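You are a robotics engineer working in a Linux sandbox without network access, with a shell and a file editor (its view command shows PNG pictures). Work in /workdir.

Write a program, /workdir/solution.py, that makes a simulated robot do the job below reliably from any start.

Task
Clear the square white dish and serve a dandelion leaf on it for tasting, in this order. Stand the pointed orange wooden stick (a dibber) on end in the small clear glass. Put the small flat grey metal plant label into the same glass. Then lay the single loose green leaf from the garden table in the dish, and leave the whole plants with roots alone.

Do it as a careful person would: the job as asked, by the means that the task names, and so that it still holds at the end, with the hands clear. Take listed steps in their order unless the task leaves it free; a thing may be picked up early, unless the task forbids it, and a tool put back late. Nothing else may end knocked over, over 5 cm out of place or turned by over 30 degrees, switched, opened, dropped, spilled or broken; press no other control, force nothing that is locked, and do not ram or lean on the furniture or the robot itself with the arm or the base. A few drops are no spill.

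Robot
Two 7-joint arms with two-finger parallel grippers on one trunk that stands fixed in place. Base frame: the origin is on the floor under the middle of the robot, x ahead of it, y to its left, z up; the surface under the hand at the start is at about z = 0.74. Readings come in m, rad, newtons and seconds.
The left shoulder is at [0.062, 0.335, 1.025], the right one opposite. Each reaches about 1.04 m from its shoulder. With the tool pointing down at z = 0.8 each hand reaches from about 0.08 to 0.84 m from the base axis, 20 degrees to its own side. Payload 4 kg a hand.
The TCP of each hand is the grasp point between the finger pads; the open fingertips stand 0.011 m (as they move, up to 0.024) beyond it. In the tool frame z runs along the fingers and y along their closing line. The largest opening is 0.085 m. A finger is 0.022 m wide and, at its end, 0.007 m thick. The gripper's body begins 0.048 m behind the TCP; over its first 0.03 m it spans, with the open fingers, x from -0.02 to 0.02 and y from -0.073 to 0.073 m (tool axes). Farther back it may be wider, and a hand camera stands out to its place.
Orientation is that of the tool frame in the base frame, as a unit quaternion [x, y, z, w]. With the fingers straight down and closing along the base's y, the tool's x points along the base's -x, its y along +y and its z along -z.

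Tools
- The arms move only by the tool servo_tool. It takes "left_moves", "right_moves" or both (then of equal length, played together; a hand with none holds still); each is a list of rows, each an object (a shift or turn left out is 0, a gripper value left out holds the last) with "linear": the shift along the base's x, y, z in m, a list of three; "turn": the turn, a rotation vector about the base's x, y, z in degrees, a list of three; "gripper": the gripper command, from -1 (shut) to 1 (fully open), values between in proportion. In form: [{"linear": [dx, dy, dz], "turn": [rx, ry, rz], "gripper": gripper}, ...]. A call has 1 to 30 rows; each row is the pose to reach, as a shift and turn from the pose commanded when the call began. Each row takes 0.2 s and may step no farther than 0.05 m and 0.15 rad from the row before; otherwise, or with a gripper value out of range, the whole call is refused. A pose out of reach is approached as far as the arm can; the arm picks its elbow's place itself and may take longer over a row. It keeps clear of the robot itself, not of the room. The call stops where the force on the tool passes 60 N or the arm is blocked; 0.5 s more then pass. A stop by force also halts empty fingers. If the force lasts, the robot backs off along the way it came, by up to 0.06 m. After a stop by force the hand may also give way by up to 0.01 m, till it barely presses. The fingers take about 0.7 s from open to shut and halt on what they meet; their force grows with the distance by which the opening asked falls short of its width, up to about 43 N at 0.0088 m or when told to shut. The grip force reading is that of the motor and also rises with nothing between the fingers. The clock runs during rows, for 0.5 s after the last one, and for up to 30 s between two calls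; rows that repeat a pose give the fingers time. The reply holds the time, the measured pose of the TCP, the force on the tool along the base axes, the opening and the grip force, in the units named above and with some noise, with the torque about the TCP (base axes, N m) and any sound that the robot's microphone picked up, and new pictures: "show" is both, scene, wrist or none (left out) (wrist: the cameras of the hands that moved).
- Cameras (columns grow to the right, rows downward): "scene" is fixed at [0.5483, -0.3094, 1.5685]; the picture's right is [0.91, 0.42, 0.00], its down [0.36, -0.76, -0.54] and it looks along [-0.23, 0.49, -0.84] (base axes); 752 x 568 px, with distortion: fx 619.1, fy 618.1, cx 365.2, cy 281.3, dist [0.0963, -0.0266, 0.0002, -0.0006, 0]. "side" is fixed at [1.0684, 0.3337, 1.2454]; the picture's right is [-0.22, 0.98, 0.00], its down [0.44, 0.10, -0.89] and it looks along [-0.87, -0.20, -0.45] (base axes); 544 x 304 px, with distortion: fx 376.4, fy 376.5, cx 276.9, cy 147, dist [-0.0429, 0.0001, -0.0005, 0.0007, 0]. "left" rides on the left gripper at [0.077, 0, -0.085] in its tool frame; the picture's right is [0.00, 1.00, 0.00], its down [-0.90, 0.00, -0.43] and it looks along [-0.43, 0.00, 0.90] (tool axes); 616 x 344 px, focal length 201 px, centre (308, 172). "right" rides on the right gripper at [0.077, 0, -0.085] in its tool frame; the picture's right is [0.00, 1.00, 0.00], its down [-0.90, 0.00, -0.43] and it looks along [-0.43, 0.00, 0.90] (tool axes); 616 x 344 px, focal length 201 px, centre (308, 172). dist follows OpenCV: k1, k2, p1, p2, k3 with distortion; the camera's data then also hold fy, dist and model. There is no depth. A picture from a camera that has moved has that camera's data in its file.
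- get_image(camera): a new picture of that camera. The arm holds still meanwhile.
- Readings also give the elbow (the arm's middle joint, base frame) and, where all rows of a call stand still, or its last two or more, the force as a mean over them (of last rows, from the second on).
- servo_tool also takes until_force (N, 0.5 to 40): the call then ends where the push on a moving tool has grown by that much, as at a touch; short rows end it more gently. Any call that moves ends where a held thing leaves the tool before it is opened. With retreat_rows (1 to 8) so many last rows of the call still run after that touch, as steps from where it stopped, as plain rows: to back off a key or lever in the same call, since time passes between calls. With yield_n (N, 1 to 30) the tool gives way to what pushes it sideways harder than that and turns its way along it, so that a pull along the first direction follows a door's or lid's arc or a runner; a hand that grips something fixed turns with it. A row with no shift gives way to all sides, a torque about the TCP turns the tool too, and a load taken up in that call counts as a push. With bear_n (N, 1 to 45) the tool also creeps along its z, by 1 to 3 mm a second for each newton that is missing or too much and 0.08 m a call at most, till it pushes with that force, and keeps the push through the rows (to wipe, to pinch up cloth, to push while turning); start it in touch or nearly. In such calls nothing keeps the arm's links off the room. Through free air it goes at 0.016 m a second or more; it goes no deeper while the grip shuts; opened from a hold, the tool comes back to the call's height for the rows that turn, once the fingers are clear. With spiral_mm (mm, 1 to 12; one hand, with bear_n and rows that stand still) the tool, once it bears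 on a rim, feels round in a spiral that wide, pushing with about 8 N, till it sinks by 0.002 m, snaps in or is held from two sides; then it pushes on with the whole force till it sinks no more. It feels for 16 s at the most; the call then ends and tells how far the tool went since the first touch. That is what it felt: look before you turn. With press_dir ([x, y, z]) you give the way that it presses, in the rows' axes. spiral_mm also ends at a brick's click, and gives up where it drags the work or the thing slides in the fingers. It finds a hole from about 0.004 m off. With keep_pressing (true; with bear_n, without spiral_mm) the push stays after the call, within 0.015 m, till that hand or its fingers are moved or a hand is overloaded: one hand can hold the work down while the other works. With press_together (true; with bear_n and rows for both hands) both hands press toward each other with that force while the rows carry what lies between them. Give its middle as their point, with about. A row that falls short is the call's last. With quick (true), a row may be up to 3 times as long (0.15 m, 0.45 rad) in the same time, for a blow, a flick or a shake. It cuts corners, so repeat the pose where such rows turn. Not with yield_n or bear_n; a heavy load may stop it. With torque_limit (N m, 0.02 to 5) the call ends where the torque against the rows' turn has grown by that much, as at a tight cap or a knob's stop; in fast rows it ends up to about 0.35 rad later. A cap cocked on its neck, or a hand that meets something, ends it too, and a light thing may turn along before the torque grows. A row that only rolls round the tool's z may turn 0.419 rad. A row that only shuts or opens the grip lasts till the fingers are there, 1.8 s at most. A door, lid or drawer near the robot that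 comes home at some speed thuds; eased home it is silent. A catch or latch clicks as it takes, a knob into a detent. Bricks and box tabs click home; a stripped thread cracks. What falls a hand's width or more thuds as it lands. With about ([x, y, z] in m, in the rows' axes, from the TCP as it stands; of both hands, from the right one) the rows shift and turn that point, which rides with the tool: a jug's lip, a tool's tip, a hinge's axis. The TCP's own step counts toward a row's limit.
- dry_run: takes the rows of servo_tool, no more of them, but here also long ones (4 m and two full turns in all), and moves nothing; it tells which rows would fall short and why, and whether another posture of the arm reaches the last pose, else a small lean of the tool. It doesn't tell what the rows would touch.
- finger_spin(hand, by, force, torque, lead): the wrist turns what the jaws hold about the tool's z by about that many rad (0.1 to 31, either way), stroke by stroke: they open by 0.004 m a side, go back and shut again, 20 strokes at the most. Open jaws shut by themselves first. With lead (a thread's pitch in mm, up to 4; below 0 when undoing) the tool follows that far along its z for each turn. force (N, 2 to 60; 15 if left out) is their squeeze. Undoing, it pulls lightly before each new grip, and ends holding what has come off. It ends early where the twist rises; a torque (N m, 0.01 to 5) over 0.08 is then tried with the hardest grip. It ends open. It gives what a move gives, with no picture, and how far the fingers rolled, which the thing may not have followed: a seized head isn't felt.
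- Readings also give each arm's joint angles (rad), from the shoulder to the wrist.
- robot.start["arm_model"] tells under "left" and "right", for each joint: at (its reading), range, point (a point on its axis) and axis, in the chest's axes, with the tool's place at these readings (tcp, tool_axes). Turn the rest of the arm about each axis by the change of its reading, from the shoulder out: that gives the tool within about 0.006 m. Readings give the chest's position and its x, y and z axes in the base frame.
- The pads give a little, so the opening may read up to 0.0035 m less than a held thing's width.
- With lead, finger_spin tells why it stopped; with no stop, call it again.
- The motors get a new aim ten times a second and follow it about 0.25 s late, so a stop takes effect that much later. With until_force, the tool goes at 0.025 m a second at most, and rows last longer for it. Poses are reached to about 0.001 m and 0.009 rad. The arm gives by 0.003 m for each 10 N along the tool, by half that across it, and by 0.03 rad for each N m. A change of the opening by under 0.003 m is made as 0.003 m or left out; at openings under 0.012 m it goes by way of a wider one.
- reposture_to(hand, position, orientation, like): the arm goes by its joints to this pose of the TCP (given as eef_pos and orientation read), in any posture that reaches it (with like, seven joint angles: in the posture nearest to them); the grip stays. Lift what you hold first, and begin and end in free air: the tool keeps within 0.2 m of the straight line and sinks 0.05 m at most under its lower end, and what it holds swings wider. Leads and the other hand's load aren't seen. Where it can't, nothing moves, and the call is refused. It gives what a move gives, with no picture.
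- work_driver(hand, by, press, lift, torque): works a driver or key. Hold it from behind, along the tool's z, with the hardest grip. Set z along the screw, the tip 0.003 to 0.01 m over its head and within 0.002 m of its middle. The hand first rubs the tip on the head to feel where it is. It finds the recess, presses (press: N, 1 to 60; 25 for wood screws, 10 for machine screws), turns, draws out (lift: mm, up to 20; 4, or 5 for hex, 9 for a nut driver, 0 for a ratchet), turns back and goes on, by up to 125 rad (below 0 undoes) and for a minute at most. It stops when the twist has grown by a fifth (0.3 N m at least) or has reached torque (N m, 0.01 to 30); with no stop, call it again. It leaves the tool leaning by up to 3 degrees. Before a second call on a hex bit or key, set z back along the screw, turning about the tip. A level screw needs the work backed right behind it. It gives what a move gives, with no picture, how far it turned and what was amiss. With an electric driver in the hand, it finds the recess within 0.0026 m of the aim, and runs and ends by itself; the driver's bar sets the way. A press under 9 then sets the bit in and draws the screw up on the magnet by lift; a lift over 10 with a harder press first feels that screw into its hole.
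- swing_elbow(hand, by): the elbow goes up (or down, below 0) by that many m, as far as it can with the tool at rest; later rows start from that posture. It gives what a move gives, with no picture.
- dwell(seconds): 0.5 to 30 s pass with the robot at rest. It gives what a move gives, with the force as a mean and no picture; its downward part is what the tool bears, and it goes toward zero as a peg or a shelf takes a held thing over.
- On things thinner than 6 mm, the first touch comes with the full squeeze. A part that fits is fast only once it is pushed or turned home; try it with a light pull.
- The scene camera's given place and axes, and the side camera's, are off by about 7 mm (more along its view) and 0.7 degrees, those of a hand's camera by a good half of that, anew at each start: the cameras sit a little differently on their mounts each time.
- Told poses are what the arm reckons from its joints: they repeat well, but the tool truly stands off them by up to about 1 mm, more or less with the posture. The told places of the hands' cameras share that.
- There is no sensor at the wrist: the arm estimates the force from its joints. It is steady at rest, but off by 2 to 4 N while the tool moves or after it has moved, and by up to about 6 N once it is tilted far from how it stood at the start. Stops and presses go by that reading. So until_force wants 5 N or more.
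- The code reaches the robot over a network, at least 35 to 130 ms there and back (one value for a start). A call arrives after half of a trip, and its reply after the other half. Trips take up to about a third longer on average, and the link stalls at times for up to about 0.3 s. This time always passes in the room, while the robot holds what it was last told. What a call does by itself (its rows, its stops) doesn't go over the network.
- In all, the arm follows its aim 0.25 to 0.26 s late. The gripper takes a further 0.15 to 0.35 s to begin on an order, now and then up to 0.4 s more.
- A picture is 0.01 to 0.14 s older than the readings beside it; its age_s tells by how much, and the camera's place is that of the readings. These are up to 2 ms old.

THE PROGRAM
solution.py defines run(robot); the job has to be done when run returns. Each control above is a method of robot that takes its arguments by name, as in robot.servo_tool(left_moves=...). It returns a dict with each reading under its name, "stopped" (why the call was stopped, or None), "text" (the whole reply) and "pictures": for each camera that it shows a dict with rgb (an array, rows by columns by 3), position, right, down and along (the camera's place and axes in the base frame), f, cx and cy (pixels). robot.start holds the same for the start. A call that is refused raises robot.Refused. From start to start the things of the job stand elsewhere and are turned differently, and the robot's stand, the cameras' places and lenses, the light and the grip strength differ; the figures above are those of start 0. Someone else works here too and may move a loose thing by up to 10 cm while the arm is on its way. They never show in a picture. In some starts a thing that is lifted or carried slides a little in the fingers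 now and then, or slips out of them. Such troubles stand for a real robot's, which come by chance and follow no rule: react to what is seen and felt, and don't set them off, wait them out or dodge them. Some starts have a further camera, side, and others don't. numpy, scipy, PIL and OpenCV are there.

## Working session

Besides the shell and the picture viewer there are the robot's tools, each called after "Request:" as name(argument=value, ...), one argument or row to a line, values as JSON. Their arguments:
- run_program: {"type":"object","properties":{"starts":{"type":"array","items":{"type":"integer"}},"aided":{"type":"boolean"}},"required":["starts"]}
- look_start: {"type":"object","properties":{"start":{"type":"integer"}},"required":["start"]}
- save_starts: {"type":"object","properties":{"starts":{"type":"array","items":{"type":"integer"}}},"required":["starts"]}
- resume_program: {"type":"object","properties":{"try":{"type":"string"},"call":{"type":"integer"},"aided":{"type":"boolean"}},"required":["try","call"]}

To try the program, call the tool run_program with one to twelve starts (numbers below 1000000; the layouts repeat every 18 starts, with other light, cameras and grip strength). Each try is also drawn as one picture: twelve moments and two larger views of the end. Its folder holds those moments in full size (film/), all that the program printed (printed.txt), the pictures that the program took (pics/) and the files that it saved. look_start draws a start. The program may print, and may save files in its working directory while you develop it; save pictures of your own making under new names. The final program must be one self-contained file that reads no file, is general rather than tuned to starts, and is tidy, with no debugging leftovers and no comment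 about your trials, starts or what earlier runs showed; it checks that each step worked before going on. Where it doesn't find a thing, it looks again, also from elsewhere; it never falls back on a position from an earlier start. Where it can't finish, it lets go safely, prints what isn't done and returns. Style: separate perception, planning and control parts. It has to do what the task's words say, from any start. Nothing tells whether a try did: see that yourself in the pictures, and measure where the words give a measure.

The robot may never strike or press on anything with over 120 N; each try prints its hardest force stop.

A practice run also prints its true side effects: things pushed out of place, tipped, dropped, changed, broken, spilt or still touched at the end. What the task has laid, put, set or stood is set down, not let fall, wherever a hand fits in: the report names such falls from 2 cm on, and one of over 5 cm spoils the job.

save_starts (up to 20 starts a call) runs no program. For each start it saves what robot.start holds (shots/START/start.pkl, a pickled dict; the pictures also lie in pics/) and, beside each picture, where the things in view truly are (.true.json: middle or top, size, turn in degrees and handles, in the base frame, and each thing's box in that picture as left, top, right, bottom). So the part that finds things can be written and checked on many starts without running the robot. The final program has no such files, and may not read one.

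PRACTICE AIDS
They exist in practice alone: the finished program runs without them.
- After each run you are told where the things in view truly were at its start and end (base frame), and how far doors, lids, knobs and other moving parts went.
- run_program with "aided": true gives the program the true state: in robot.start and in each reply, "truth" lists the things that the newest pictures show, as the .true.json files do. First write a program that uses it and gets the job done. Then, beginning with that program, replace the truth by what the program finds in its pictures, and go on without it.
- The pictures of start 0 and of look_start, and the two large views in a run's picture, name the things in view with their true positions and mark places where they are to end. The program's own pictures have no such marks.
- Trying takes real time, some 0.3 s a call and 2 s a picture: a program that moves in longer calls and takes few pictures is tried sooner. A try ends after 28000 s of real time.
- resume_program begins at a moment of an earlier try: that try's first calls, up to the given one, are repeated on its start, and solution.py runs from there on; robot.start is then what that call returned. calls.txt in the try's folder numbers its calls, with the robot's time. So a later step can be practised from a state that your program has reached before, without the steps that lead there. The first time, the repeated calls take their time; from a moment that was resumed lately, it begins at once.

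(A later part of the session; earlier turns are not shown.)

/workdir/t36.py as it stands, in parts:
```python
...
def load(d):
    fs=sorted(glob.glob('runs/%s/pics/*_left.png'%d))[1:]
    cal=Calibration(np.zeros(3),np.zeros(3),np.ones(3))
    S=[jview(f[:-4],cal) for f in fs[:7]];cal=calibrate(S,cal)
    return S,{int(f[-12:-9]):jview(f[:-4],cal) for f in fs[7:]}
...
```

Request:
run_program(
  starts=[264,265,266,267,268,269,270,271,272,273,274,275],
  aided=false,
)

```text
start 264: the program ran to its end; ended at 279 s after 185 calls; force stops 0; side effects: none; picture: runs/075_start264/film.png
truly, at the start (base frame, m): wooden dibber middle [0.48, 0.113, 0.76], turned 161.0 degrees; small glass top [0.47, 0.297, 0.749], turned 34.0 degrees; zinc plant label middle [0.514, 0.121, 0.747], turned -22.0 degrees; dandelion leaf middle [0.47, -0.171, 0.741], its own corners [[0.418, -0.118, 0.741], [0.481, -0.215, 0.743], [0.514, -0.204, 0.743], [0.423, -0.114, 0.741]], 100% lying open; dish top [0.527, 0.141, 0.746], turned 71.0 degrees; small glass middle [0.47, 0.297, 0.769], turned 34.0 degrees; twine spool middle [0.506, 0.036, 0.778], turned 90.0 degrees; wooden salad bowl middle [0.715, 0.46, 0.795], turned 90.0 degrees; twine end middle [0.552, 0.032, 0.752]; short twine middle [0.591, -0.023, 0.741]; square dish middle [0.527, 0.141, 0.749], turned 71.0 degrees; twine coil middle [0.592, 0.064, 0.742]; cigarette stub middle [0.661, 0.046, 0.76], turned 98.0 degrees; cigarette stub middle [0.668, 0.036, 0.753], turned 170.0 degrees; cigarette stub middle [0.675, 0.048, 0.76], turned 78.0 degrees; cigarette stub middle [0.674, 0.047, 0.753], turned -174.0 degrees
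truly, at the end (base frame, m): wooden dibber middle [0.454, 0.307, 0.813], turned 151.0 degrees; small glass top [0.47, 0.297, 0.749], turned 34.0 degrees; zinc plant label middle [0.474, 0.298, 0.769], turned -87.0 degrees; dandelion leaf middle [0.52, 0.169, 0.75], its own corners [[0.483, 0.223, 0.771], [0.52, 0.126, 0.751], [0.555, 0.128, 0.746], [0.483, 0.217, 0.774]], 100% lying open; dish top [0.531, 0.149, 0.745], turned 69.0 degrees; square dish middle [0.531, 0.149, 0.747], turned 69.0 degrees; small glass middle [0.47, 0.297, 0.769], turned 34.0 degrees; twine spool middle [0.506, 0.036, 0.778], turned 90.0 degrees; twine end middle [0.552, 0.032, 0.752]; twine coil middle [0.592, 0.064, 0.742]; cigarette stub middle [0.661, 0.046, 0.76], turned 98.0 degrees; cigarette stub middle [0.672, 0.069, 0.753], turned -178.0 degrees; cigarette stub middle [0.667, 0.058, 0.753], turned 174.0 degrees; cigarette stub middle [0.675, 0.048, 0.76], turned 78.0 degrees; ashtray middle [0.67, 0.052, 0.753], turned 90.0 degrees; cigarette stub middle [0.674, 0.047, 0.753], turned -174.0 degrees
a move was cut short: stopped in row 2 (left hand): the held thing left the tool; the commanded pose is now the measured one
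The job is done.

start 265: the program ran to its end; ended at 202 s after 127 calls; force stops 0; side effects: none; picture: runs/075_start265/film.png
truly, at the start (base frame, m): wooden dibber middle [0.53, 0.163, 0.76], turned 161.0 degrees; small glass top [0.363, 0.129, 0.749], turned -83.0 degrees; zinc plant label middle [0.564, 0.171, 0.747], turned -22.0 degrees; dandelion leaf middle [0.52, -0.121, 0.741], its own corners [[0.468, -0.068, 0.741], [0.531, -0.165, 0.743], [0.564, -0.154, 0.743], [0.473, -0.064, 0.741]], 100% lying open; dish top [0.577, 0.191, 0.746], turned 71.0 degrees; small glass middle [0.363, 0.129, 0.769], turned -83.0 degrees; twine spool middle [0.556, 0.086, 0.778], turned 90.0 degrees; square dish middle [0.577, 0.191, 0.749], turned 71.0 degrees; wooden salad bowl middle [0.765, 0.51, 0.795], turned 90.0 degrees; twine end middle [0.602, 0.082, 0.752]
truly, at the end (base frame, m): wooden dibber middle [0.343, 0.135, 0.813], turned 164.0 degrees; small glass top [0.363, 0.129, 0.749], turned -83.0 degrees; zinc plant label middle [0.366, 0.133, 0.771], turned -42.0 degrees; dandelion leaf middle [0.574, 0.196, 0.749], its own corners [[0.541, 0.258, 0.747], [0.571, 0.152, 0.75], [0.606, 0.151, 0.749], [0.544, 0.259, 0.753]], 100% lying open; dish top [0.576, 0.191, 0.746], turned 71.0 degrees; square dish middle [0.576, 0.191, 0.749], turned 71.0 degrees; twine spool middle [0.556, 0.086, 0.778], turned 90.0 degrees; twine end middle [0.602, 0.082, 0.752]; twine coil middle [0.642, 0.114, 0.742]; cigarette stub middle [0.711, 0.097, 0.76], turned 98.0 degrees; cigarette stub middle [0.722, 0.12, 0.753], turned -178.0 degrees; cigarette stub middle [0.717, 0.109, 0.753], turned 174.0 degrees; cigarette stub middle [0.725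, 0.099, 0.76], turned 78.0 degrees; small glass middle [0.363, 0.129, 0.769], turned -83.0 degrees; ashtray middle [0.72, 0.103, 0.753], turned 90.0 degrees; cigarette stub middle [0.724, 0.098, 0.753], turned -174.0 degrees
The job is done.

start 266: the program ran to its end; ended at 209 s after 129 calls; force stops 0; side effects: none; picture: runs/075_start266/film.png
truly, at the start (base frame, m): wooden dibber middle [0.48, 0.162, 0.76], turned 161.0 degrees; small glass top [0.661, 0.196, 0.749], turned -76.0 degrees; zinc plant label middle [0.515, 0.171, 0.747], turned -22.0 degrees; dandelion leaf middle [0.47, -0.121, 0.741], its own corners [[0.418, -0.068, 0.741], [0.481, -0.165, 0.743], [0.514, -0.154, 0.743], [0.423, -0.064, 0.741]], 100% lying open; dish top [0.528, 0.191, 0.746], turned 71.0 degrees; wooden salad bowl middle [0.715, 0.51, 0.795], turned 90.0 degrees; square dish middle [0.527, 0.191, 0.749], turned 71.0 degrees; small glass middle [0.661, 0.196, 0.769], turned -76.0 degrees; twine spool middle [0.506, 0.086, 0.778], turned 90.0 degrees; twine end middle [0.552, 0.082, 0.752]; short twine middle [0.591, 0.027, 0.741]; twine coil middle [0.592, 0.114, 0.742]; dandelion flower middle [0.788, 0.298, 0.748], turned 124.0 degrees; cigarette stub middle [0.672, 0.119, 0.753], turned -178.0 degrees; dandelion flower middle [0.816, 0.338, 0.748], turned 113.0 degrees; cigarette stub middle [0.667, 0.108, 0.753], turned 174.0 degrees
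truly, at the end (base frame, m): wooden dibber middle [0.669, 0.215, 0.812], turned 67.0 degrees; small glass top [0.661, 0.196, 0.749], turned -76.0 degrees; zinc plant label middle [0.657, 0.192, 0.774], turned -119.0 degrees; dandelion leaf middle [0.525, 0.193, 0.749], its own corners [[0.494, 0.258, 0.751], [0.522, 0.149, 0.747], [0.557, 0.149, 0.751], [0.491, 0.254, 0.756]], 100% lying open; dish top [0.529, 0.191, 0.746], turned 71.0 degrees; square dish middle [0.529, 0.191, 0.749], turned 71.0 degrees; twine spool middle [0.506, 0.086, 0.778], turned 90.0 degrees; small glass middle [0.661, 0.196, 0.769], turned -76.0 degrees; twine end middle [0.552, 0.082, 0.752]; twine coil middle [0.592, 0.114, 0.742]; cigarette stub middle [0.661, 0.096, 0.76], turned 98.0 degrees; cigarette stub middle [0.672, 0.119, 0.753], turned -178.0 degrees; cigarette stub middle [0.667, 0.108, 0.753], turned 174.0 degrees; cigarette stub middle [0.675, 0.098, 0.76], turned 78.0 degrees; ashtray middle [0.67, 0.102, 0.753], turned 90.0 degrees; cigarette stub middle [0.674, 0.097, 0.753], turned -174.0 degrees
The job is done.

start 267: the program ran to its end; ended at 215 s after 129 calls; force stops 0; side effects: none; picture: runs/075_start267/film.png
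truly, at the start (base frame, m): wooden dibber middle [0.48, 0.112, 0.76], turned 161.0 degrees; small glass top [0.41, 0.011, 0.749], turned -141.0 degrees; zinc plant label middle [0.515, 0.121, 0.747], turned -22.0 degrees; dandelion leaf middle [0.47, -0.171, 0.741], its own corners [[0.418, -0.118, 0.741], [0.481, -0.215, 0.743], [0.514, -0.204, 0.743], [0.423, -0.114, 0.741]], 100% lying open; dish top [0.528, 0.141, 0.746], turned 71.0 degrees; twine spool middle [0.506, 0.036, 0.778], turned 90.0 degrees; small glass middle [0.41, 0.011, 0.769], turned -141.0 degrees; twine end middle [0.552, 0.032, 0.752]; short twine middle [0.591, -0.023, 0.741]; square dish middle [0.527, 0.141, 0.749], turned 71.0 degrees; twine coil middle [0.592, 0.064, 0.742]; cigarette stub middle [0.661, 0.046, 0.76], turned 98.0 degrees; cigarette stub middle [0.668, 0.036, 0.753], turned 170.0 degrees; cigarette stub middle [0.675, 0.048, 0.76], turned 78.0 degrees; cigarette stub middle [0.674, 0.047, 0.753], turned -174.0 degrees; cigarette stub middle [0.667, 0.058, 0.753], turned 174.0 degrees
truly, at the end (base frame, m): wooden dibber middle [0.401, -0.006, 0.812], turned -122.0 degrees; small glass top [0.41, 0.011, 0.749], turned -141.0 degrees; zinc plant label middle [0.408, 0.015, 0.771], turned 24.0 degrees; dandelion leaf middle [0.52, 0.146, 0.748], its own corners [[0.492, 0.211, 0.749], [0.513, 0.103, 0.75], [0.548, 0.099, 0.749], [0.493, 0.21, 0.755]], 100% lying open; dish top [0.528, 0.141, 0.746], turned 72.0 degrees; square dish middle [0.528, 0.141, 0.749], turned 72.0 degrees; twine spool middle [0.506, 0.036, 0.778], turned 90.0 degrees; twine end middle [0.552, 0.032, 0.752]; twine coil middle [0.592, 0.064, 0.742]; small glass middle [0.41, 0.011, 0.769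], turned -141.0 degrees; cigarette stub middle [0.661, 0.046, 0.76], turned 98.0 degrees; cigarette stub middle [0.672, 0.069, 0.753], turned -178.0 degrees; cigarette stub middle [0.667, 0.058, 0.753], turned 174.0 degrees; cigarette stub middle [0.675, 0.048, 0.76], turned 78.0 degrees; ashtray middle [0.67, 0.052, 0.753], turned 90.0 degrees; cigarette stub middle [0.674, 0.047, 0.753], turned -174.0 degrees
The job is done.

start 268: the program ran to its end; ended at 201 s after 127 calls; force stops 0; side effects: none; picture: runs/075_start268/film.png
truly, at the start (base frame, m): wooden dibber middle [0.48, 0.062, 0.76], turned 161.0 degrees; small glass top [0.338, 0.158, 0.749], turned -75.0 degrees; zinc plant label middle [0.515, 0.071, 0.747], turned -22.0 degrees; dandelion leaf middle [0.47, -0.221, 0.741], its own corners [[0.418, -0.168, 0.741], [0.481, -0.265, 0.743], [0.514, -0.254, 0.743], [0.423, -0.164, 0.741]], 100% lying open; dish top [0.528, 0.091, 0.746], turned 71.0 degrees; small glass middle [0.338, 0.158, 0.769], turned -75.0 degrees; wooden salad bowl middle [0.715, 0.41, 0.795], turned 90.0 degrees; twine spool middle [0.506, -0.014, 0.778], turned 90.0 degrees; square dish middle [0.527, 0.091, 0.749], turned 71.0 degrees; twine end middle [0.552, -0.018, 0.752]; short twine middle [0.591, -0.073, 0.741]; twine coil middle [0.592, 0.014, 0.742]; dandelion flower middle [0.788, 0.198, 0.748], turned 124.0 degrees; cigarette stub middle [0.661, -0.004, 0.76], turned 98.0 degrees; cigarette stub middle [0.668, -0.014, 0.753], turned 170.0 degrees; dandelion flower middle [0.816, 0.238, 0.748], turned 113.0 degrees
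truly, at the end (base frame, m): wooden dibber middle [0.318, 0.162, 0.812], turned 166.0 degrees; small glass top [0.338, 0.158, 0.749], turned -75.0 degrees; zinc plant label middle [0.336, 0.158, 0.777], turned -13.0 degrees; dandelion leaf middle [0.522, 0.09, 0.749], its own corners [[0.487, 0.153, 0.754], [0.521, 0.046, 0.747], [0.556, 0.047, 0.752], [0.485, 0.149, 0.758]], 100% lying open; dish top [0.528, 0.091, 0.746], turned 71.0 degrees; square dish middle [0.528, 0.091, 0.749], turned 71.0 degrees; twine spool middle [0.506, -0.014, 0.778], turned 90.0 degrees; twine end middle [0.552, -0.018, 0.752]; small glass middle [0.338, 0.158, 0.769], turned -75.0 degrees; twine coil middle [0.592, 0.014, 0.742]; cigarette stub middle [0.661, -0.004, 0.76], turned 98.0 degrees; cigarette stub middle [0.672, 0.019, 0.753], turned -178.0 degrees; cigarette stub middle [0.667, 0.008, 0.753], turned 174.0 degrees; cigarette stub middle [0.675, -0.002, 0.76], turned 78.0 degrees; ashtray middle [0.67, 0.002, 0.753], turned 90.0 degrees; cigarette stub middle [0.674, -0.003, 0.753], turned -174.0 degrees
The job is done.

start 269: the program ran to its end; ended at 203 s after 128 calls; force stops 0; side effects: none; picture: runs/075_start269/film.png
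truly, at the start (base frame, m): wooden dibber middle [0.48, 0.162, 0.76], turned 161.0 degrees; small glass top [0.527, 0.403, 0.749], turned -158.0 degrees; zinc plant label middle [0.515, 0.171, 0.747], turned -22.0 degrees; dandelion leaf middle [0.47, -0.121, 0.741], its own corners [[0.418, -0.068, 0.741], [0.481, -0.165, 0.743], [0.514, -0.154, 0.743], [0.423, -0.064, 0.741]], 100% lying open; dish top [0.528, 0.191, 0.746], turned 71.0 degrees; small glass middle [0.527, 0.403, 0.769], turned -158.0 degrees; wooden salad bowl middle [0.715, 0.51, 0.795], turned 90.0 degrees; twine spool middle [0.506, 0.086, 0.778], turned 90.0 degrees; twine end middle [0.552, 0.082, 0.752]; short twine middle [0.591, 0.027, 0.741]; square dish middle [0.527, 0.191, 0.749], turned 71.0 degrees; twine coil middle [0.592, 0.114, 0.742]; cigarette stub middle [0.661, 0.096, 0.76], turned 98.0 degrees
truly, at the end (base frame, m): wooden dibber middle [0.522, 0.423, 0.812], turned 103.0 degrees; small glass top [0.527, 0.403, 0.749], turned -158.0 degrees; zinc plant label middle [0.522, 0.4, 0.772], turned -60.0 degrees; dandelion leaf middle [0.52, 0.191, 0.75], its own corners [[0.485, 0.253, 0.757], [0.517, 0.148, 0.747], [0.552, 0.147, 0.752], [0.485, 0.25, 0.762]], 100% lying open; dish top [0.528, 0.191, 0.746], turned 71.0 degrees; square dish middle [0.528, 0.191, 0.749], turned 71.0 degrees; twine spool middle [0.506, 0.086, 0.778], turned 90.0 degrees; twine end middle [0.552, 0.082, 0.752]; twine coil middle [0.592, 0.114, 0.742]; small glass middle [0.527, 0.403, 0.769], turned -158.0 degrees; cigarette stub middle [0.661, 0.096, 0.76], turned 98.0 degrees; cigarette stub middle [0.672, 0.119, 0.753], turned -178.0 degrees; cigarette stub middle [0.667, 0.108,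 0.753], turned 174.0 degrees; cigarette stub middle [0.675, 0.098, 0.76], turned 78.0 degrees; ashtray middle [0.67, 0.102, 0.753], turned 90.0 degrees; cigarette stub middle [0.674, 0.097, 0.753], turned -174.0 degrees
The job is done.

start 270: the program ran to its end; ended at 246 s after 154 calls; force stops 0; side effects: none; picture: runs/075_start270/film.png
truly, at the start (base frame, m): wooden dibber middle [0.48, 0.162, 0.76], turned 161.0 degrees; small glass top [0.343, 0.22, 0.749], turned -33.0 degrees; zinc plant label middle [0.515, 0.171, 0.747], turned -22.0 degrees; dandelion leaf middle [0.47, -0.121, 0.741], its own corners [[0.418, -0.068, 0.741], [0.481, -0.165, 0.743], [0.514, -0.154, 0.743], [0.423, -0.064, 0.741]], 100% lying open; dish top [0.528, 0.191, 0.746], turned 71.0 degrees; twine spool middle [0.506, 0.086, 0.778], turned 90.0 degrees; twine end middle [0.552, 0.082, 0.752]; short twine middle [0.591, 0.027, 0.741]; wooden salad bowl middle [0.715, 0.51, 0.795], turned 90.0 degrees; small glass middle [0.343, 0.22, 0.769], turned -33.0 degrees; twine coil middle [0.592, 0.114, 0.742]; square dish middle [0.527, 0.191, 0.749], turned 71.0 degrees; cigarette stub middle [0.661, 0.096, 0.76], turned 98.0 degrees; cigarette stub middle [0.668, 0.086, 0.753], turned 170.0 degrees
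truly, at the end (base frame, m): wooden dibber middle [0.323, 0.226, 0.812], turned 164.0 degrees; small glass top [0.343, 0.22, 0.749], turned -33.0 degrees; zinc plant label middle [0.344, 0.214, 0.769], turned -158.0 degrees; dandelion leaf middle [0.522, 0.197, 0.749], its own corners [[0.493, 0.261, 0.747], [0.518, 0.154, 0.747], [0.553, 0.152, 0.751], [0.492, 0.26, 0.753]], 100% lying open; dish top [0.527, 0.191, 0.746], turned 71.0 degrees; square dish middle [0.527, 0.191, 0.749], turned 71.0 degrees; twine spool middle [0.506, 0.086, 0.778], turned 90.0 degrees; small glass middle [0.343, 0.22, 0.769], turned -33.0 degrees; twine end middle [0.552, 0.082, 0.752]; twine coil middle [0.592, 0.114, 0.742]; cigarette stub middle [0.661, 0.096, 0.76], turned 98.0 degrees; cigarette stub middle [0.672, 0.119, 0.753], turned -178.0 degrees; cigarette stub middle [0.667, 0.108, 0.753], turned 174.0 degrees; cigarette stub middle [0.675, 0.098, 0.76], turned 78.0 degrees; ashtray middle [0.67, 0.102, 0.753], turned 90.0 degrees; cigarette stub middle [0.674, 0.097, 0.753], turned -174.0 degrees
a move was cut short: stopped in row 5 (left hand): the held thing left the tool; the commanded pose is now the measured one
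The job is done.

start 271: the program ran to its end; ended at 211 s after 127 calls; force stops 0; side effects: none; picture: runs/075_start271/film.png
truly, at the start (base frame, m): wooden dibber middle [0.53, 0.162, 0.76], turned 161.0 degrees; small glass top [0.39, 0.251, 0.749], turned -46.0 degrees; zinc plant label middle [0.565, 0.171, 0.747], turned -22.0 degrees; dandelion leaf middle [0.52, -0.121, 0.741], its own corners [[0.468, -0.068, 0.741], [0.531, -0.165, 0.743], [0.564, -0.154, 0.743], [0.473, -0.064, 0.741]], 100% lying open; dish top [0.578, 0.191, 0.746], turned 71.0 degrees; twine spool middle [0.556, 0.086, 0.778], turned 90.0 degrees; short twine middle [0.641, 0.027, 0.741]; twine end middle [0.602, 0.082, 0.752]; chopping board middle [0.764, -0.161, 0.744], turned -48.0 degrees; twine coil middle [0.642, 0.114, 0.742]; cigarette stub middle [0.711, 0.096, 0.76], turned 98.0 degrees; cigarette stub middle [0.718, 0.086, 0.753], turned 170.0 degrees; cigarette stub middle [0.725, 0.098, 0.76], turned 78.0 degrees; cigarette stub middle [0.724, 0.097, 0.753], turned -174.0 degrees; cigarette stub middle [0.717, 0.108, 0.753], turned 174.0 degrees; ashtray middle [0.72, 0.102, 0.753], turned 90.0 degrees
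truly, at the end (base frame, m): wooden dibber middle [0.371, 0.256, 0.812], turned 162.0 degrees; small glass top [0.39, 0.251, 0.749], turned -46.0 degrees; zinc plant label middle [0.39, 0.252, 0.777], turned -7.0 degrees; dandelion leaf middle [0.571, 0.191, 0.749], its own corners [[0.537, 0.253, 0.754], [0.568, 0.147, 0.747], [0.603, 0.146, 0.752], [0.536, 0.25, 0.759]], 100% lying open; dish top [0.577, 0.191, 0.746], turned 71.0 degrees; square dish middle [0.577, 0.191, 0.749], turned 71.0 degrees; twine spool middle [0.556, 0.086, 0.778], turned 90.0 degrees; twine end middle [0.602, 0.082, 0.752]; small glass middle [0.39, 0.251, 0.769], turned -46.0 degrees; twine coil middle [0.642, 0.114, 0.742]; cigarette stub middle [0.711, 0.096, 0.76], turned 98.0 degrees; cigarette stub middle [0.722, 0.119, 0.753], turned -178.0 degrees; cigarette stub middle [0.717, 0.108, 0.753], turned 174.0 degrees; cigarette stub middle [0.725, 0.098, 0.76], turned 78.0 degrees; ashtray middle [0.72, 0.102, 0.753], turned 90.0 degrees; cigarette stub middle [0.724, 0.097, 0.753], turned -174.0 degrees
The job is done.

start 272: the program ran to its end; ended at 232 s after 129 calls; force stops 0; side effects: none; picture: runs/075_start272/film.png
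truly, at the start (base frame, m): wooden dibber middle [0.48, 0.113, 0.76], turned 161.0 degrees; small glass top [0.461, 0.417, 0.749], turned 66.0 degrees; zinc plant label middle [0.514, 0.121, 0.747], turned -22.0 degrees; dandelion leaf middle [0.47, -0.171, 0.741], its own corners [[0.418, -0.118, 0.741], [0.481, -0.215, 0.743], [0.514, -0.204, 0.743], [0.423, -0.114, 0.741]], 100% lying open; dish top [0.527, 0.141, 0.746], turned 71.0 degrees; twine spool middle [0.506, 0.036, 0.778], turned 90.0 degrees; small glass middle [0.461, 0.417, 0.769], turned 66.0 degrees; twine end middle [0.552, 0.032, 0.752]; square dish middle [0.527, 0.141, 0.749], turned 71.0 degrees; short twine middle [0.591, -0.023, 0.741]; twine coil middle [0.592, 0.064, 0.742]; cigarette stub middle [0.661, 0.046, 0.76], turned 98.0 degrees; cigarette stub middle [0.668, 0.036, 0.753], turned 170.0 degrees; cigarette stub middle [0.675, 0.048, 0.76], turned 78.0 degrees; cigarette stub middle [0.667, 0.058, 0.753], turned 174.0 degrees; cigarette stub middle [0.674, 0.047, 0.753], turned -174.0 degrees
truly, at the end (base frame, m): wooden dibber middle [0.448, 0.432, 0.812], turned 134.0 degrees; small glass top [0.461, 0.417, 0.749], turned 66.0 degrees; zinc plant label middle [0.458, 0.41, 0.771], turned -22.0 degrees; dandelion leaf middle [0.525, 0.145, 0.75], its own corners [[0.493, 0.206, 0.745], [0.517, 0.103, 0.752], [0.552, 0.098, 0.749], [0.495, 0.208, 0.751]], 100% lying open; dish top [0.527, 0.141, 0.746], turned 71.0 degrees; square dish middle [0.527, 0.141, 0.749], turned 71.0 degrees; twine spool middle [0.506, 0.036, 0.778], turned 90.0 degrees; twine end middle [0.553, 0.032, 0.752]; twine coil middle [0.592, 0.064, 0.742]; cigarette stub middle [0.661, 0.046, 0.76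], turned 98.0 degrees; cigarette stub middle [0.672, 0.069, 0.753], turned -178.0 degrees; cigarette stub middle [0.667, 0.058, 0.753], turned 174.0 degrees; cigarette stub middle [0.675, 0.048, 0.76], turned 78.0 degrees; ashtray middle [0.67, 0.052, 0.753], turned 90.0 degrees; cigarette stub middle [0.674, 0.047, 0.753], turned -174.0 degrees; cigarette stub middle [0.668, 0.036, 0.753], turned 170.0 degrees
The job is done.

start 273: the program ran to its end; ended at 225 s after 128 calls; force stops 0; side effects: none; picture: runs/075_start273/film.png
truly, at the start (base frame, m): wooden dibber middle [0.53, 0.113, 0.76], turned 161.0 degrees; small glass top [0.54, 0.392, 0.749], turned -116.0 degrees; zinc plant label middle [0.564, 0.121, 0.747], turned -22.0 degrees; dandelion leaf middle [0.52, -0.171, 0.741], its own corners [[0.468, -0.118, 0.741], [0.531, -0.215, 0.743], [0.564, -0.204, 0.743], [0.473, -0.114, 0.741]], 100% lying open; dish top [0.577, 0.141, 0.746], turned 71.0 degrees; twine spool middle [0.556, 0.036, 0.778], turned 90.0 degrees; twine end middle [0.602, 0.032, 0.752]; square dish middle [0.577, 0.141, 0.749], turned 71.0 degrees; small glass middle [0.54, 0.392, 0.769], turned -116.0 degrees; short twine middle [0.641, -0.023, 0.741]; twine coil middle [0.642, 0.064, 0.742]; cigarette stub middle [0.711, 0.047, 0.76], turned 98.0 degrees; cigarette stub middle [0.718, 0.037, 0.753], turned 170.0 degrees; cigarette stub middle [0.717, 0.059, 0.753], turned 174.0 degrees; cigarette stub middle [0.725, 0.049, 0.76], turned 78.0 degrees; cigarette stub middle [0.724, 0.048, 0.753], turned -174.0 degrees
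truly, at the end (base frame, m): wooden dibber middle [0.525, 0.407, 0.812], turned 132.0 degrees; small glass top [0.54, 0.392, 0.749], turned -116.0 degrees; zinc plant label middle [0.539, 0.394, 0.777], turned -45.0 degrees; dandelion leaf middle [0.572, 0.145, 0.749], its own corners [[0.54, 0.208, 0.75], [0.568, 0.101, 0.748], [0.603, 0.1, 0.752], [0.542, 0.208, 0.757]], 100% lying open; dish top [0.577, 0.142, 0.746], turned 71.0 degrees; square dish middle [0.577, 0.142, 0.749], turned 71.0 degrees; twine spool middle [0.556, 0.036, 0.778], turned 90.0 degrees; twine end middle [0.602, 0.032, 0.752]; twine coil middle [0.642, 0.064, 0.742]; cigarette stub middle [0.711, 0.047, 0.76], turned 98.0 degrees; cigarette stub middle [0.722, 0.07, 0.753], turned -178.0 degrees; cigarette stub middle [0.717, 0.059, 0.753], turned 174.0 degrees; small glass middle [0.54, 0.392, 0.769], turned -116.0 degrees; cigarette stub middle [0.725, 0.049, 0.76], turned 78.0 degrees; ashtray middle [0.72, 0.053, 0.753], turned 90.0 degrees; cigarette stub middle [0.724, 0.048, 0.753], turned -174.0 degrees
The job is done.

start 274: the program ran to its end; ended at 215 s after 128 calls; force stops 0; side effects: none; picture: runs/075_start274/film.png
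truly, at the start (base frame, m): wooden dibber middle [0.48, 0.162, 0.76], turned 161.0 degrees; small glass top [0.313, 0.055, 0.749], turned 9.0 degrees; zinc plant label middle [0.515, 0.171, 0.747], turned -22.0 degrees; dandelion leaf middle [0.47, -0.121, 0.741], its own corners [[0.418, -0.068, 0.741], [0.481, -0.165, 0.743], [0.514, -0.154, 0.743], [0.423, -0.064, 0.741]], 100% lying open; dish top [0.528, 0.191, 0.746], turned 71.0 degrees; small glass middle [0.313, 0.055, 0.769], turned 9.0 degrees; twine spool middle [0.506, 0.086, 0.778], turned 90.0 degrees; twine end middle [0.552, 0.082, 0.752]; square dish middle [0.527, 0.191, 0.749], turned 71.0 degrees; short twine middle [0.591, 0.027, 0.741]; twine coil middle [0.592, 0.114, 0.742]; cigarette stub middle [0.661, 0.096, 0.76], turned 98.0 degrees; cigarette stub middle [0.668, 0.086, 0.753], turned 170.0 degrees; cigarette stub middle [0.672, 0.119, 0.753], turned -178.0 degrees; cigarette stub middle [0.667, 0.108, 0.753], turned 174.0 degrees; cigarette stub middle [0.675, 0.098, 0.76], turned 78.0 degrees
truly, at the end (base frame, m): wooden dibber middle [0.294, 0.057, 0.812], turned 161.0 degrees; small glass top [0.313, 0.055, 0.749], turned 9.0 degrees; zinc plant label middle [0.315, 0.058, 0.771], turned -39.0 degrees; dandelion leaf middle [0.522, 0.192, 0.749], its own corners [[0.483, 0.252, 0.756], [0.52, 0.148, 0.747], [0.555, 0.149, 0.752], [0.481, 0.247, 0.759]], 100% lying open; dish top [0.526, 0.192, 0.746], turned 71.0 degrees; square dish middle [0.526, 0.192, 0.749], turned 71.0 degrees; twine spool middle [0.506, 0.086, 0.778], turned 90.0 degrees; twine end middle [0.552, 0.082, 0.752]; twine coil middle [0.592, 0.114, 0.742]; cigarette stub middle [0.661, 0.096, 0.76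], turned 98.0 degrees; cigarette stub middle [0.672, 0.119, 0.753], turned -178.0 degrees; cigarette stub middle [0.667, 0.108, 0.753], turned 174.0 degrees; cigarette stub middle [0.675, 0.098, 0.76], turned 78.0 degrees; ashtray middle [0.67, 0.102, 0.753], turned 90.0 degrees; cigarette stub middle [0.674, 0.097, 0.753], turned -174.0 degrees; cigarette stub middle [0.668, 0.086, 0.753], turned 170.0 degrees
The job is done.

start 275: the program ran to its end; ended at 222 s after 134 calls; force stops 0; side effects: none; picture: runs/075_start275/film.png
truly, at the start (base frame, m): wooden dibber middle [0.48, 0.162, 0.76], turned 161.0 degrees; small glass top [0.514, 0.43, 0.749], turned 143.0 degrees; zinc plant label middle [0.515, 0.171, 0.747], turned -22.0 degrees; dandelion leaf middle [0.47, -0.121, 0.741], its own corners [[0.418, -0.068, 0.741], [0.481, -0.165, 0.743], [0.514, -0.154, 0.743], [0.423, -0.064, 0.741]], 100% lying open; dish top [0.528, 0.191, 0.746], turned 71.0 degrees; small glass middle [0.514, 0.43, 0.769], turned 143.0 degrees; twine spool middle [0.506, 0.086, 0.778], turned 90.0 degrees; twine end middle [0.552, 0.082, 0.752]; wooden salad bowl middle [0.715, 0.51, 0.795], turned 90.0 degrees; short twine middle [0.591, 0.027, 0.741]; square dish middle [0.527, 0.191, 0.749], turned 71.0 degrees; twine coil middle [0.592, 0.114, 0.742]
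truly, at the end (base frame, m): wooden dibber middle [0.508, 0.45, 0.813], turned 101.0 degrees; small glass top [0.514, 0.431, 0.749], turned 144.0 degrees; zinc plant label middle [0.518, 0.431, 0.771], turned -101.0 degrees; dandelion leaf middle [0.518, 0.196, 0.749], its own corners [[0.492, 0.263, 0.749], [0.511, 0.153, 0.747], [0.545, 0.149, 0.752], [0.491, 0.261, 0.755]], 100% lying open; dish top [0.527, 0.191, 0.746], turned 71.0 degrees; square dish middle [0.527, 0.191, 0.749], turned 71.0 degrees; twine spool middle [0.506, 0.086, 0.778], turned 90.0 degrees; twine end middle [0.552, 0.082, 0.752]; twine coil middle [0.594, 0.121, 0.742]; small glass middle [0.514, 0.431, 0.769], turned 144.0 degrees; cigarette stub middle [0.661, 0.096, 0.76], turned 98.0 degrees; cigarette stub middle [0.672, 0.119, 0.753], turned -178.0 degrees; cigarette stub middle [0.667, 0.108, 0.753], turned 174.0 degrees; cigarette stub middle [0.675, 0.098, 0.76], turned 78.0 degrees; ashtray middle [0.67, 0.102, 0.753], turned 90.0 degrees; cigarette stub middle [0.674, 0.097, 0.753], turned -174.0 degrees
The job is done.
```

View /workdir/runs/075_start264/film.png

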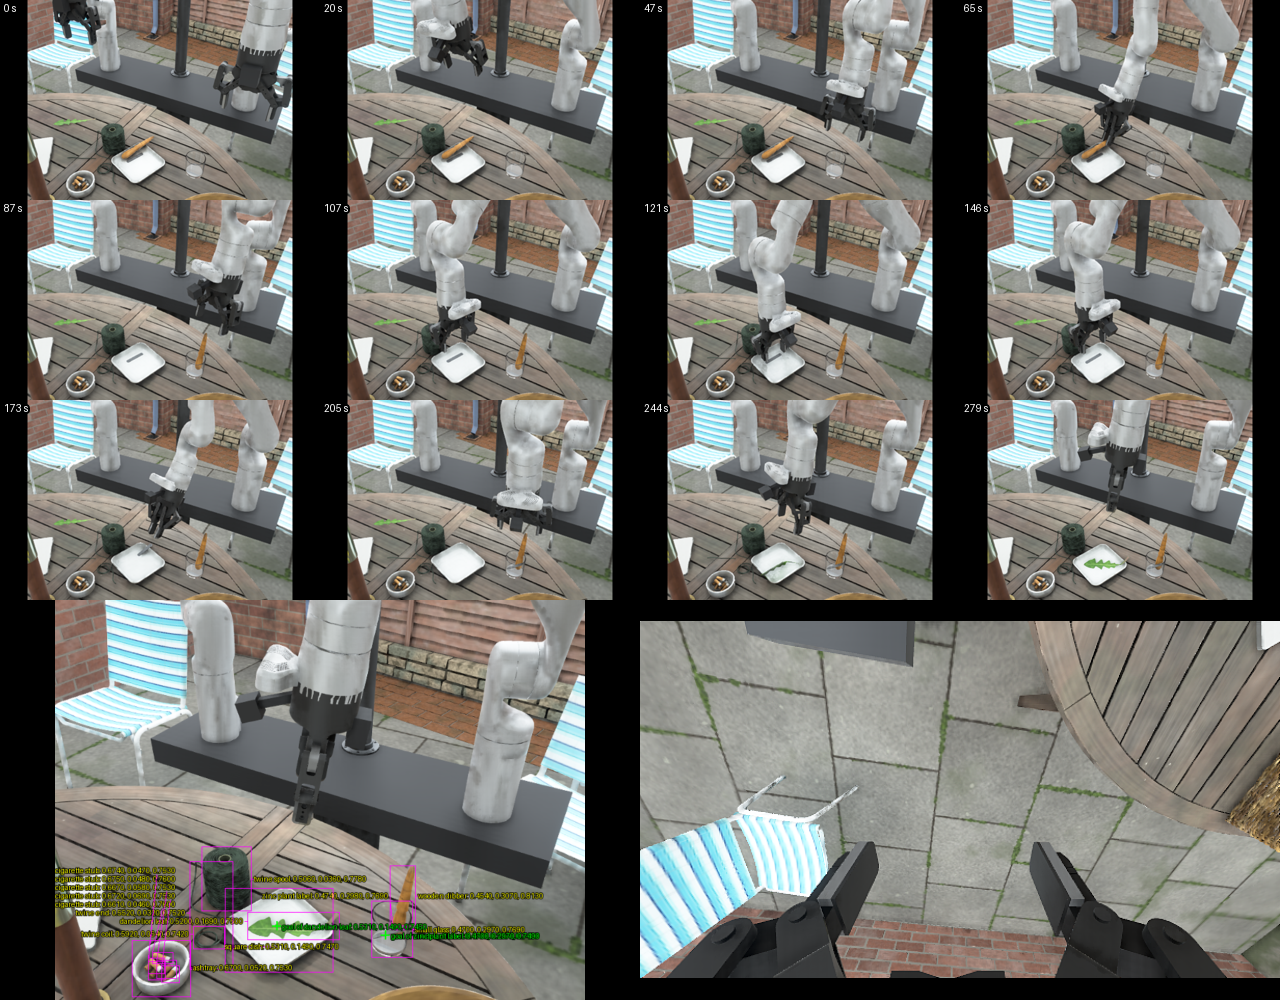

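View /workdir/runs/075_start270/film.png

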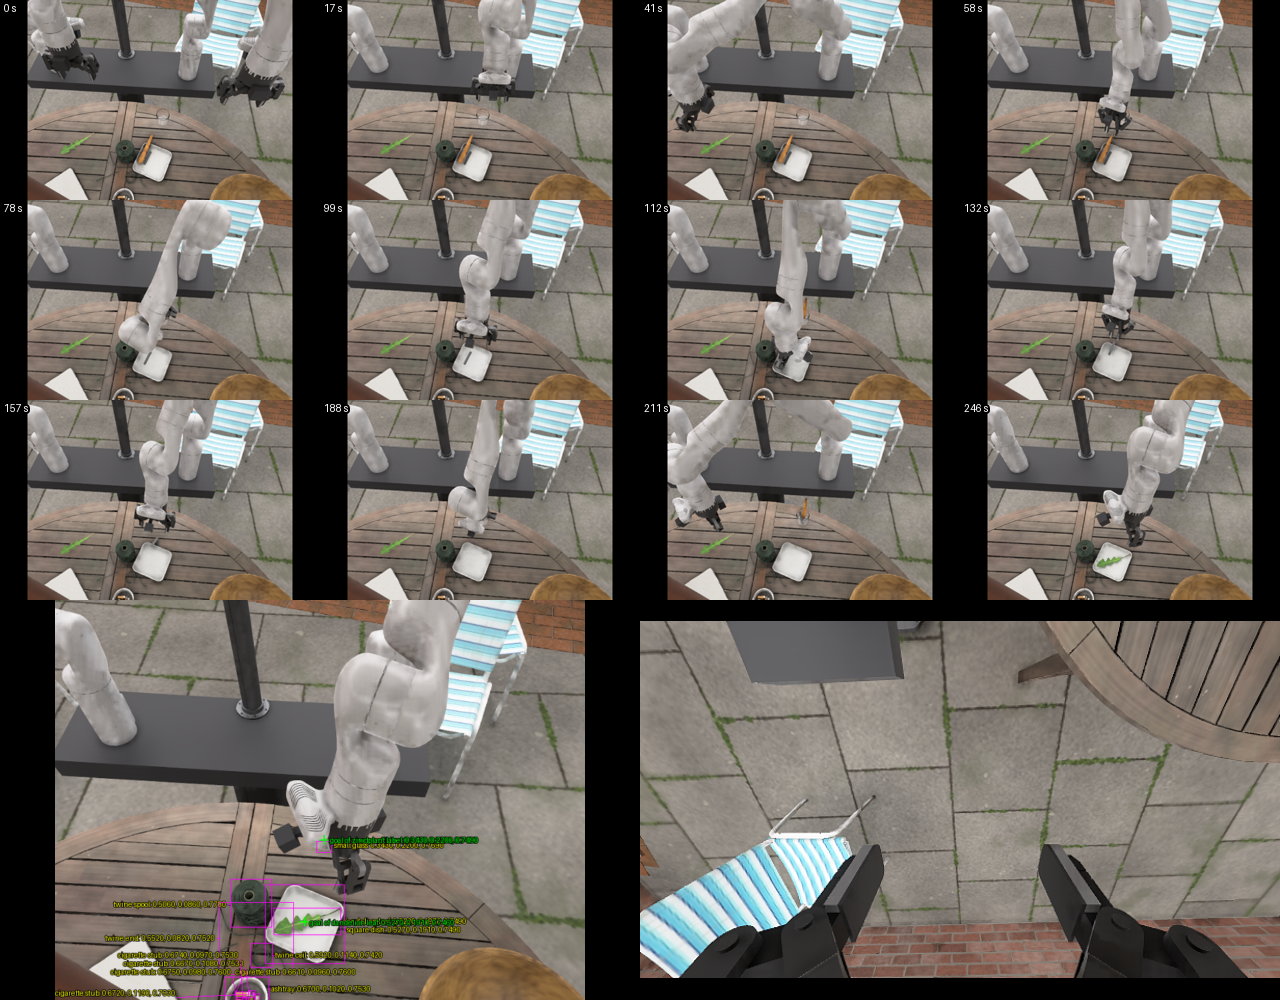

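```bash
cd /workdir; ls runs/075_start264 runs/075_start264/pics | head -80; cat runs/075_start264/calls.txt | cut -c1-150 | sed -n 1,200p
```

```text
runs/075_start264:
calls.txt
film
film.png
pics
printed.txt
solution.py

runs/075_start264/pics:
000_left.json
000_left.png
000_right.json
000_right.png
000_scene.json
000_scene.png
000_side.json
000_side.png
002_left.json
002_left.png
006_left.json
006_left.png
010_left.json
010_left.png
013_left.json
013_left.png
017_left.json
017_left.png
020_left.json
020_left.png
024_left.json
024_left.png
028_left.json
028_left.png
032_left.json
032_left.png
037_left.json
037_left.png
048_left.json
048_left.png
058_left.json
058_left.png
061_left.json
061_left.png
065_left.json
065_left.png
068_left.json
068_left.png
073_left.json
073_left.png
095_left.json
095_left.png
099_left.json
099_left.png
103_left.json
103_left.png
106_left.json
106_left.png
111_left.json
111_left.png
133_left.json
133_left.png
138_left.json
138_left.png
147_left.json
147_left.png
154_left.json
154_left.png
157_left.json
157_left.png
161_left.json
161_left.png
164_left.json
164_left.png
167_left.json
167_left.png
179_left.json
179_left.png
186_left.json
186_left.png
190_left.json
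1 4.6 s servo_tool
2 5.4 s servo_tool
3 5.5 s dry_run
4 9.3 s servo_tool
5 10.1 s servo_tool
6 10.2 s dry_run
7 13.2 s servo_tool
8 13.9 s servo_tool
9 14.1 s dry_run
10 17.0 s servo_tool
11 17.8 s servo_tool
12 17.9 s dry_run
13 20.1 s servo_tool
14 20.9 s servo_tool
15 21.0 s dry_run
16 24.8 s servo_tool
17 25.6 s servo_tool
18 25.7 s dry_run
19 28.9 s servo_tool
20 29.6 s servo_tool
21 42.0 s dry_run
22 46.6 s servo_tool
23 47.4 s servo_tool
24 47.5 s dry_run
25 49.7 s servo_tool
26 50.5 s servo_tool
27 52.9 s dry_run
28 53.2 s dry_run
29 55.7 s servo_tool
30 56.5 s servo_tool
31 59.5 s dry_run
32 60.6 s servo_tool
33 63.2 s servo_tool
34 65.2 s servo_tool
35 66.8 s servo_tool
36 66.9 s dry_run
37 70.9 s servo_tool
38 71.7 s servo_tool
39 74.8 s servo_tool
40 79.8 s servo_tool
41 81.2 s servo_tool
42 83.0 s servo_tool
43 84.5 s servo_tool
44 84.6 s dry_run
45 87.4 s servo_tool
46 88.2 s servo_tool
47 88.4 s dry_run
48 91.4 s servo_tool
49 92.2 s servo_tool
50 92.3 s dry_run
51 95.9 s servo_tool
52 96.7 s servo_tool
53 97.7 s dry_run
54 100.5 s servo_tool
55 101.2 s servo_tool
56 102.1 s dry_run
57 102.2 s dry_run
58 106.5 s servo_tool
59 107.3 s servo_tool
60 108.2 s dry_run
61 108.3 s dry_run
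62 108.4 s dry_run
63 108.5 s dry_run
64 108.6 s dry_run
65 108.7 s dry_run
66 108.7 s dry_run
67 109.9 s servo_tool
68 111.7 s servo_tool
69 114.6 s servo_tool
70 116.1 s servo_tool
71 117.7 s servo_tool
72 118.7 s servo_tool
73 119.6 s servo_tool
74 121.0 s servo_tool
75 122.4 s servo_tool
76 122.5 s dry_run
77 127.1 s servo_tool
78 127.8 s servo_tool
79 128.0 s dry_run
80 131.0 s servo_tool
81 131.8 s servo_tool
82 131.9 s dry_run
83 135.5 s servo_tool
84 136.3 s servo_tool
85 137.3 s dry_run
86 139.9 s servo_tool
87 140.7 s servo_tool
88 141.5 s dry_run
89 141.6 s dry_run
90 146.0 s servo_tool
91 146.8 s servo_tool
92 147.9 s dry_run
93 148.1 s dry_run
94 148.1 s dry_run
95 148.2 s dry_run
96 148.3 s dry_run
97 148.4 s dry_run
98 148.4 s dry_run
99 149.6 s servo_tool
100 151.6 s servo_tool
101 154.4 s servo_tool
102 156.1 s servo_tool
103 157.3 s servo_tool
104 158.2 s servo_tool
105 159.2 s servo_tool
106 161.0 s servo_tool
107 162.8 s servo_tool
108 164.0 s servo_tool
109 164.1 s dry_run
110 168.1 s servo_tool
111 168.9 s servo_tool
112 169.7 s dry_run
113 169.8 s dry_run
114 173.0 s servo_tool
115 173.8 s servo_tool
116 174.6 s dry_run
117 175.8 s servo_tool
118 178.0 s servo_tool
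119 179.9 s servo_tool
120 181.5 s servo_tool
121 182.3 s dry_run
122 185.8 s servo_tool
123 186.6 s servo_tool
124 190.5 s servo_tool
125 192.3 s servo_tool
126 194.2 s servo_tool
127 194.3 s dry_run
128 196.7 s servo_tool
129 197.5 s servo_tool
130 197.7 s dry_run
131 200.7 s servo_tool
132 201.5 s servo_tool
133 201.6 s dry_run
134 205.4 s servo_tool
135 206.1 s servo_tool
136 207.0 s dry_run
137 210.6 s servo_tool
138 211.3 s servo_tool
139 211.5 s dry_run
140 214.3 s servo_tool
141 215.1 s servo_tool
142 215.2 s dry_run
143 217.0 s servo_tool
144 218.8 s servo_tool
145 221.6 s servo_tool
146 222.5 s servo_tool
147 225.5 s servo_tool
148 227.5 s servo_tool
149 227.6 s dry_run
150 231.0 s servo_tool
151 231.8 s servo_tool
152 233.8 s servo_tool
153 235.3 s servo_tool
154 237.1 s servo_tool
155 239.1 s servo_tool
156 239.2 s dry_run
157 240.8 s servo_tool
158 241.6 s servo_tool
159 241.9 s dry_run
160 244.1 s servo_tool
161 244.8 s servo_tool
162 245.0 s dry_run
163 248.0 s servo_tool
164 248.8 s servo_tool
165 248.9 s dry_run
166 250.7 s servo_tool
167 252.5 s servo_tool
168 255.2 s servo_tool
169 256.2 s servo_tool
170 258.4 s servo_tool
171 260.3 s servo_tool
172 260.4 s dry_run
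173 263.6 s servo_tool
174 264.4 s servo_tool
175 264.9 s dry_run
176 266.3 s servo_tool
177 267.1 s servo_tool
178 269.1 s servo_tool
179 270.6 s servo_tool
180 272.4 s servo_tool
181 274.4 s servo_tool
182 274.5 s dry_run
183 276.1 s servo_tool
184 276.8 s servo_tool
185 278.7 s servo_tool
```

```bash
cd /workdir; ls runs/075_start264/pics/*.png | tail -14; cat runs/075_start264/printed.txt; python - <<'E'
import glob,json,re,cv2,numpy as np
glass={264:(0.47,0.297),265:(0.363,0.129),266:(0.661,0.196),267:(0.41,0.011),268:(0.338,0.158),269:(0.527,0.403),270:(0.343,0.22),271:(0.39,0.251),272:(0.461,0.417),273:(0.54,0.392),274:(0.313,0.055),275:(0.514,0.431)}
dish={264:(0.531,0.149),265:(0.576,0.191),266:(0.529,0.191),267:(0.528,0.141),268:(0.528,0.091),269:(0.528,0.191),270:(0.527,0.191),271:(0.577,0.191),272:(0.527,0.141),273:(0.577,0.142),274:(0.526,0.192),275:(0.527,0.191)}
def proj(j,p):
    A=np.array([j['right'],j['down'],j['along']]);l=A@(np.array(p)-j['position'])
    return l[0]/l[2]*j['f']+j['cx'],l[1]/l[2]*j['f']+j['cy'],l[2]
def crop(f,p,half):
    j=json.load(open(f[:-3]+'json'));im=cv2.imread(f);u,v,d=proj(j,p);r=int(half/d*j['f'])
    im=cv2.copyMakeBorder(im,300,300,300,300,0);u=int(u)+300;v=int(v)+300
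    return cv2.resize(im[v-r:v+r,u-r:u+r],(210,210),interpolation=cv2.INTER_CUBIC)
tiles=[]
for s in range(264,276):
    fs=sorted(glob.glob(f'runs/075_start{s}/pics/*_left.png'))
    g=(*glass[s],0.78)
    c=[]
    for f in fs:
        j=json.load(open(f[:-3]+'json'));ray=np.array(g)-j['position']
        if abs(np.linalg.norm(ray)-0.22)<0.1 and 20<np.degrees(np.arccos(-ray[2]/np.linalg.norm(ray)))<30 and np.dot(ray,j['along'])/np.linalg.norm(ray)>0.93:c.append(f)
    row=[crop(f,g,0.055) for f in c[-2:]]+[crop(fs[-1],(*dish[s],0.75),0.1)]
    t=np.hstack(row);cv2.putText(t,str(s),(4,20),0,0.7,(0,255,255),2);tiles.append(t)
cv2.imwrite('v/end075.png',np.vstack([np.hstack(tiles[i:i+2]) for i in range(0,12,2)]))
E
```

```text
runs/075_start264/pics/138_left.png
runs/075_start264/pics/147_left.png
runs/075_start264/pics/154_left.png
runs/075_start264/pics/157_left.png
runs/075_start264/pics/161_left.png
runs/075_start264/pics/164_left.png
runs/075_start264/pics/167_left.png
runs/075_start264/pics/179_left.png
runs/075_start264/pics/186_left.png
runs/075_start264/pics/190_left.png
runs/075_start264/pics/193_left.png
runs/075_start264/pics/204_left.png
runs/075_start264/pics/207_left.png
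runs/075_start264/pics/215_left.png
a move was cut short: stopped in row 2 (left hand): the held thing left the tool; the commanded pose is now the measured one
The job is done.
```

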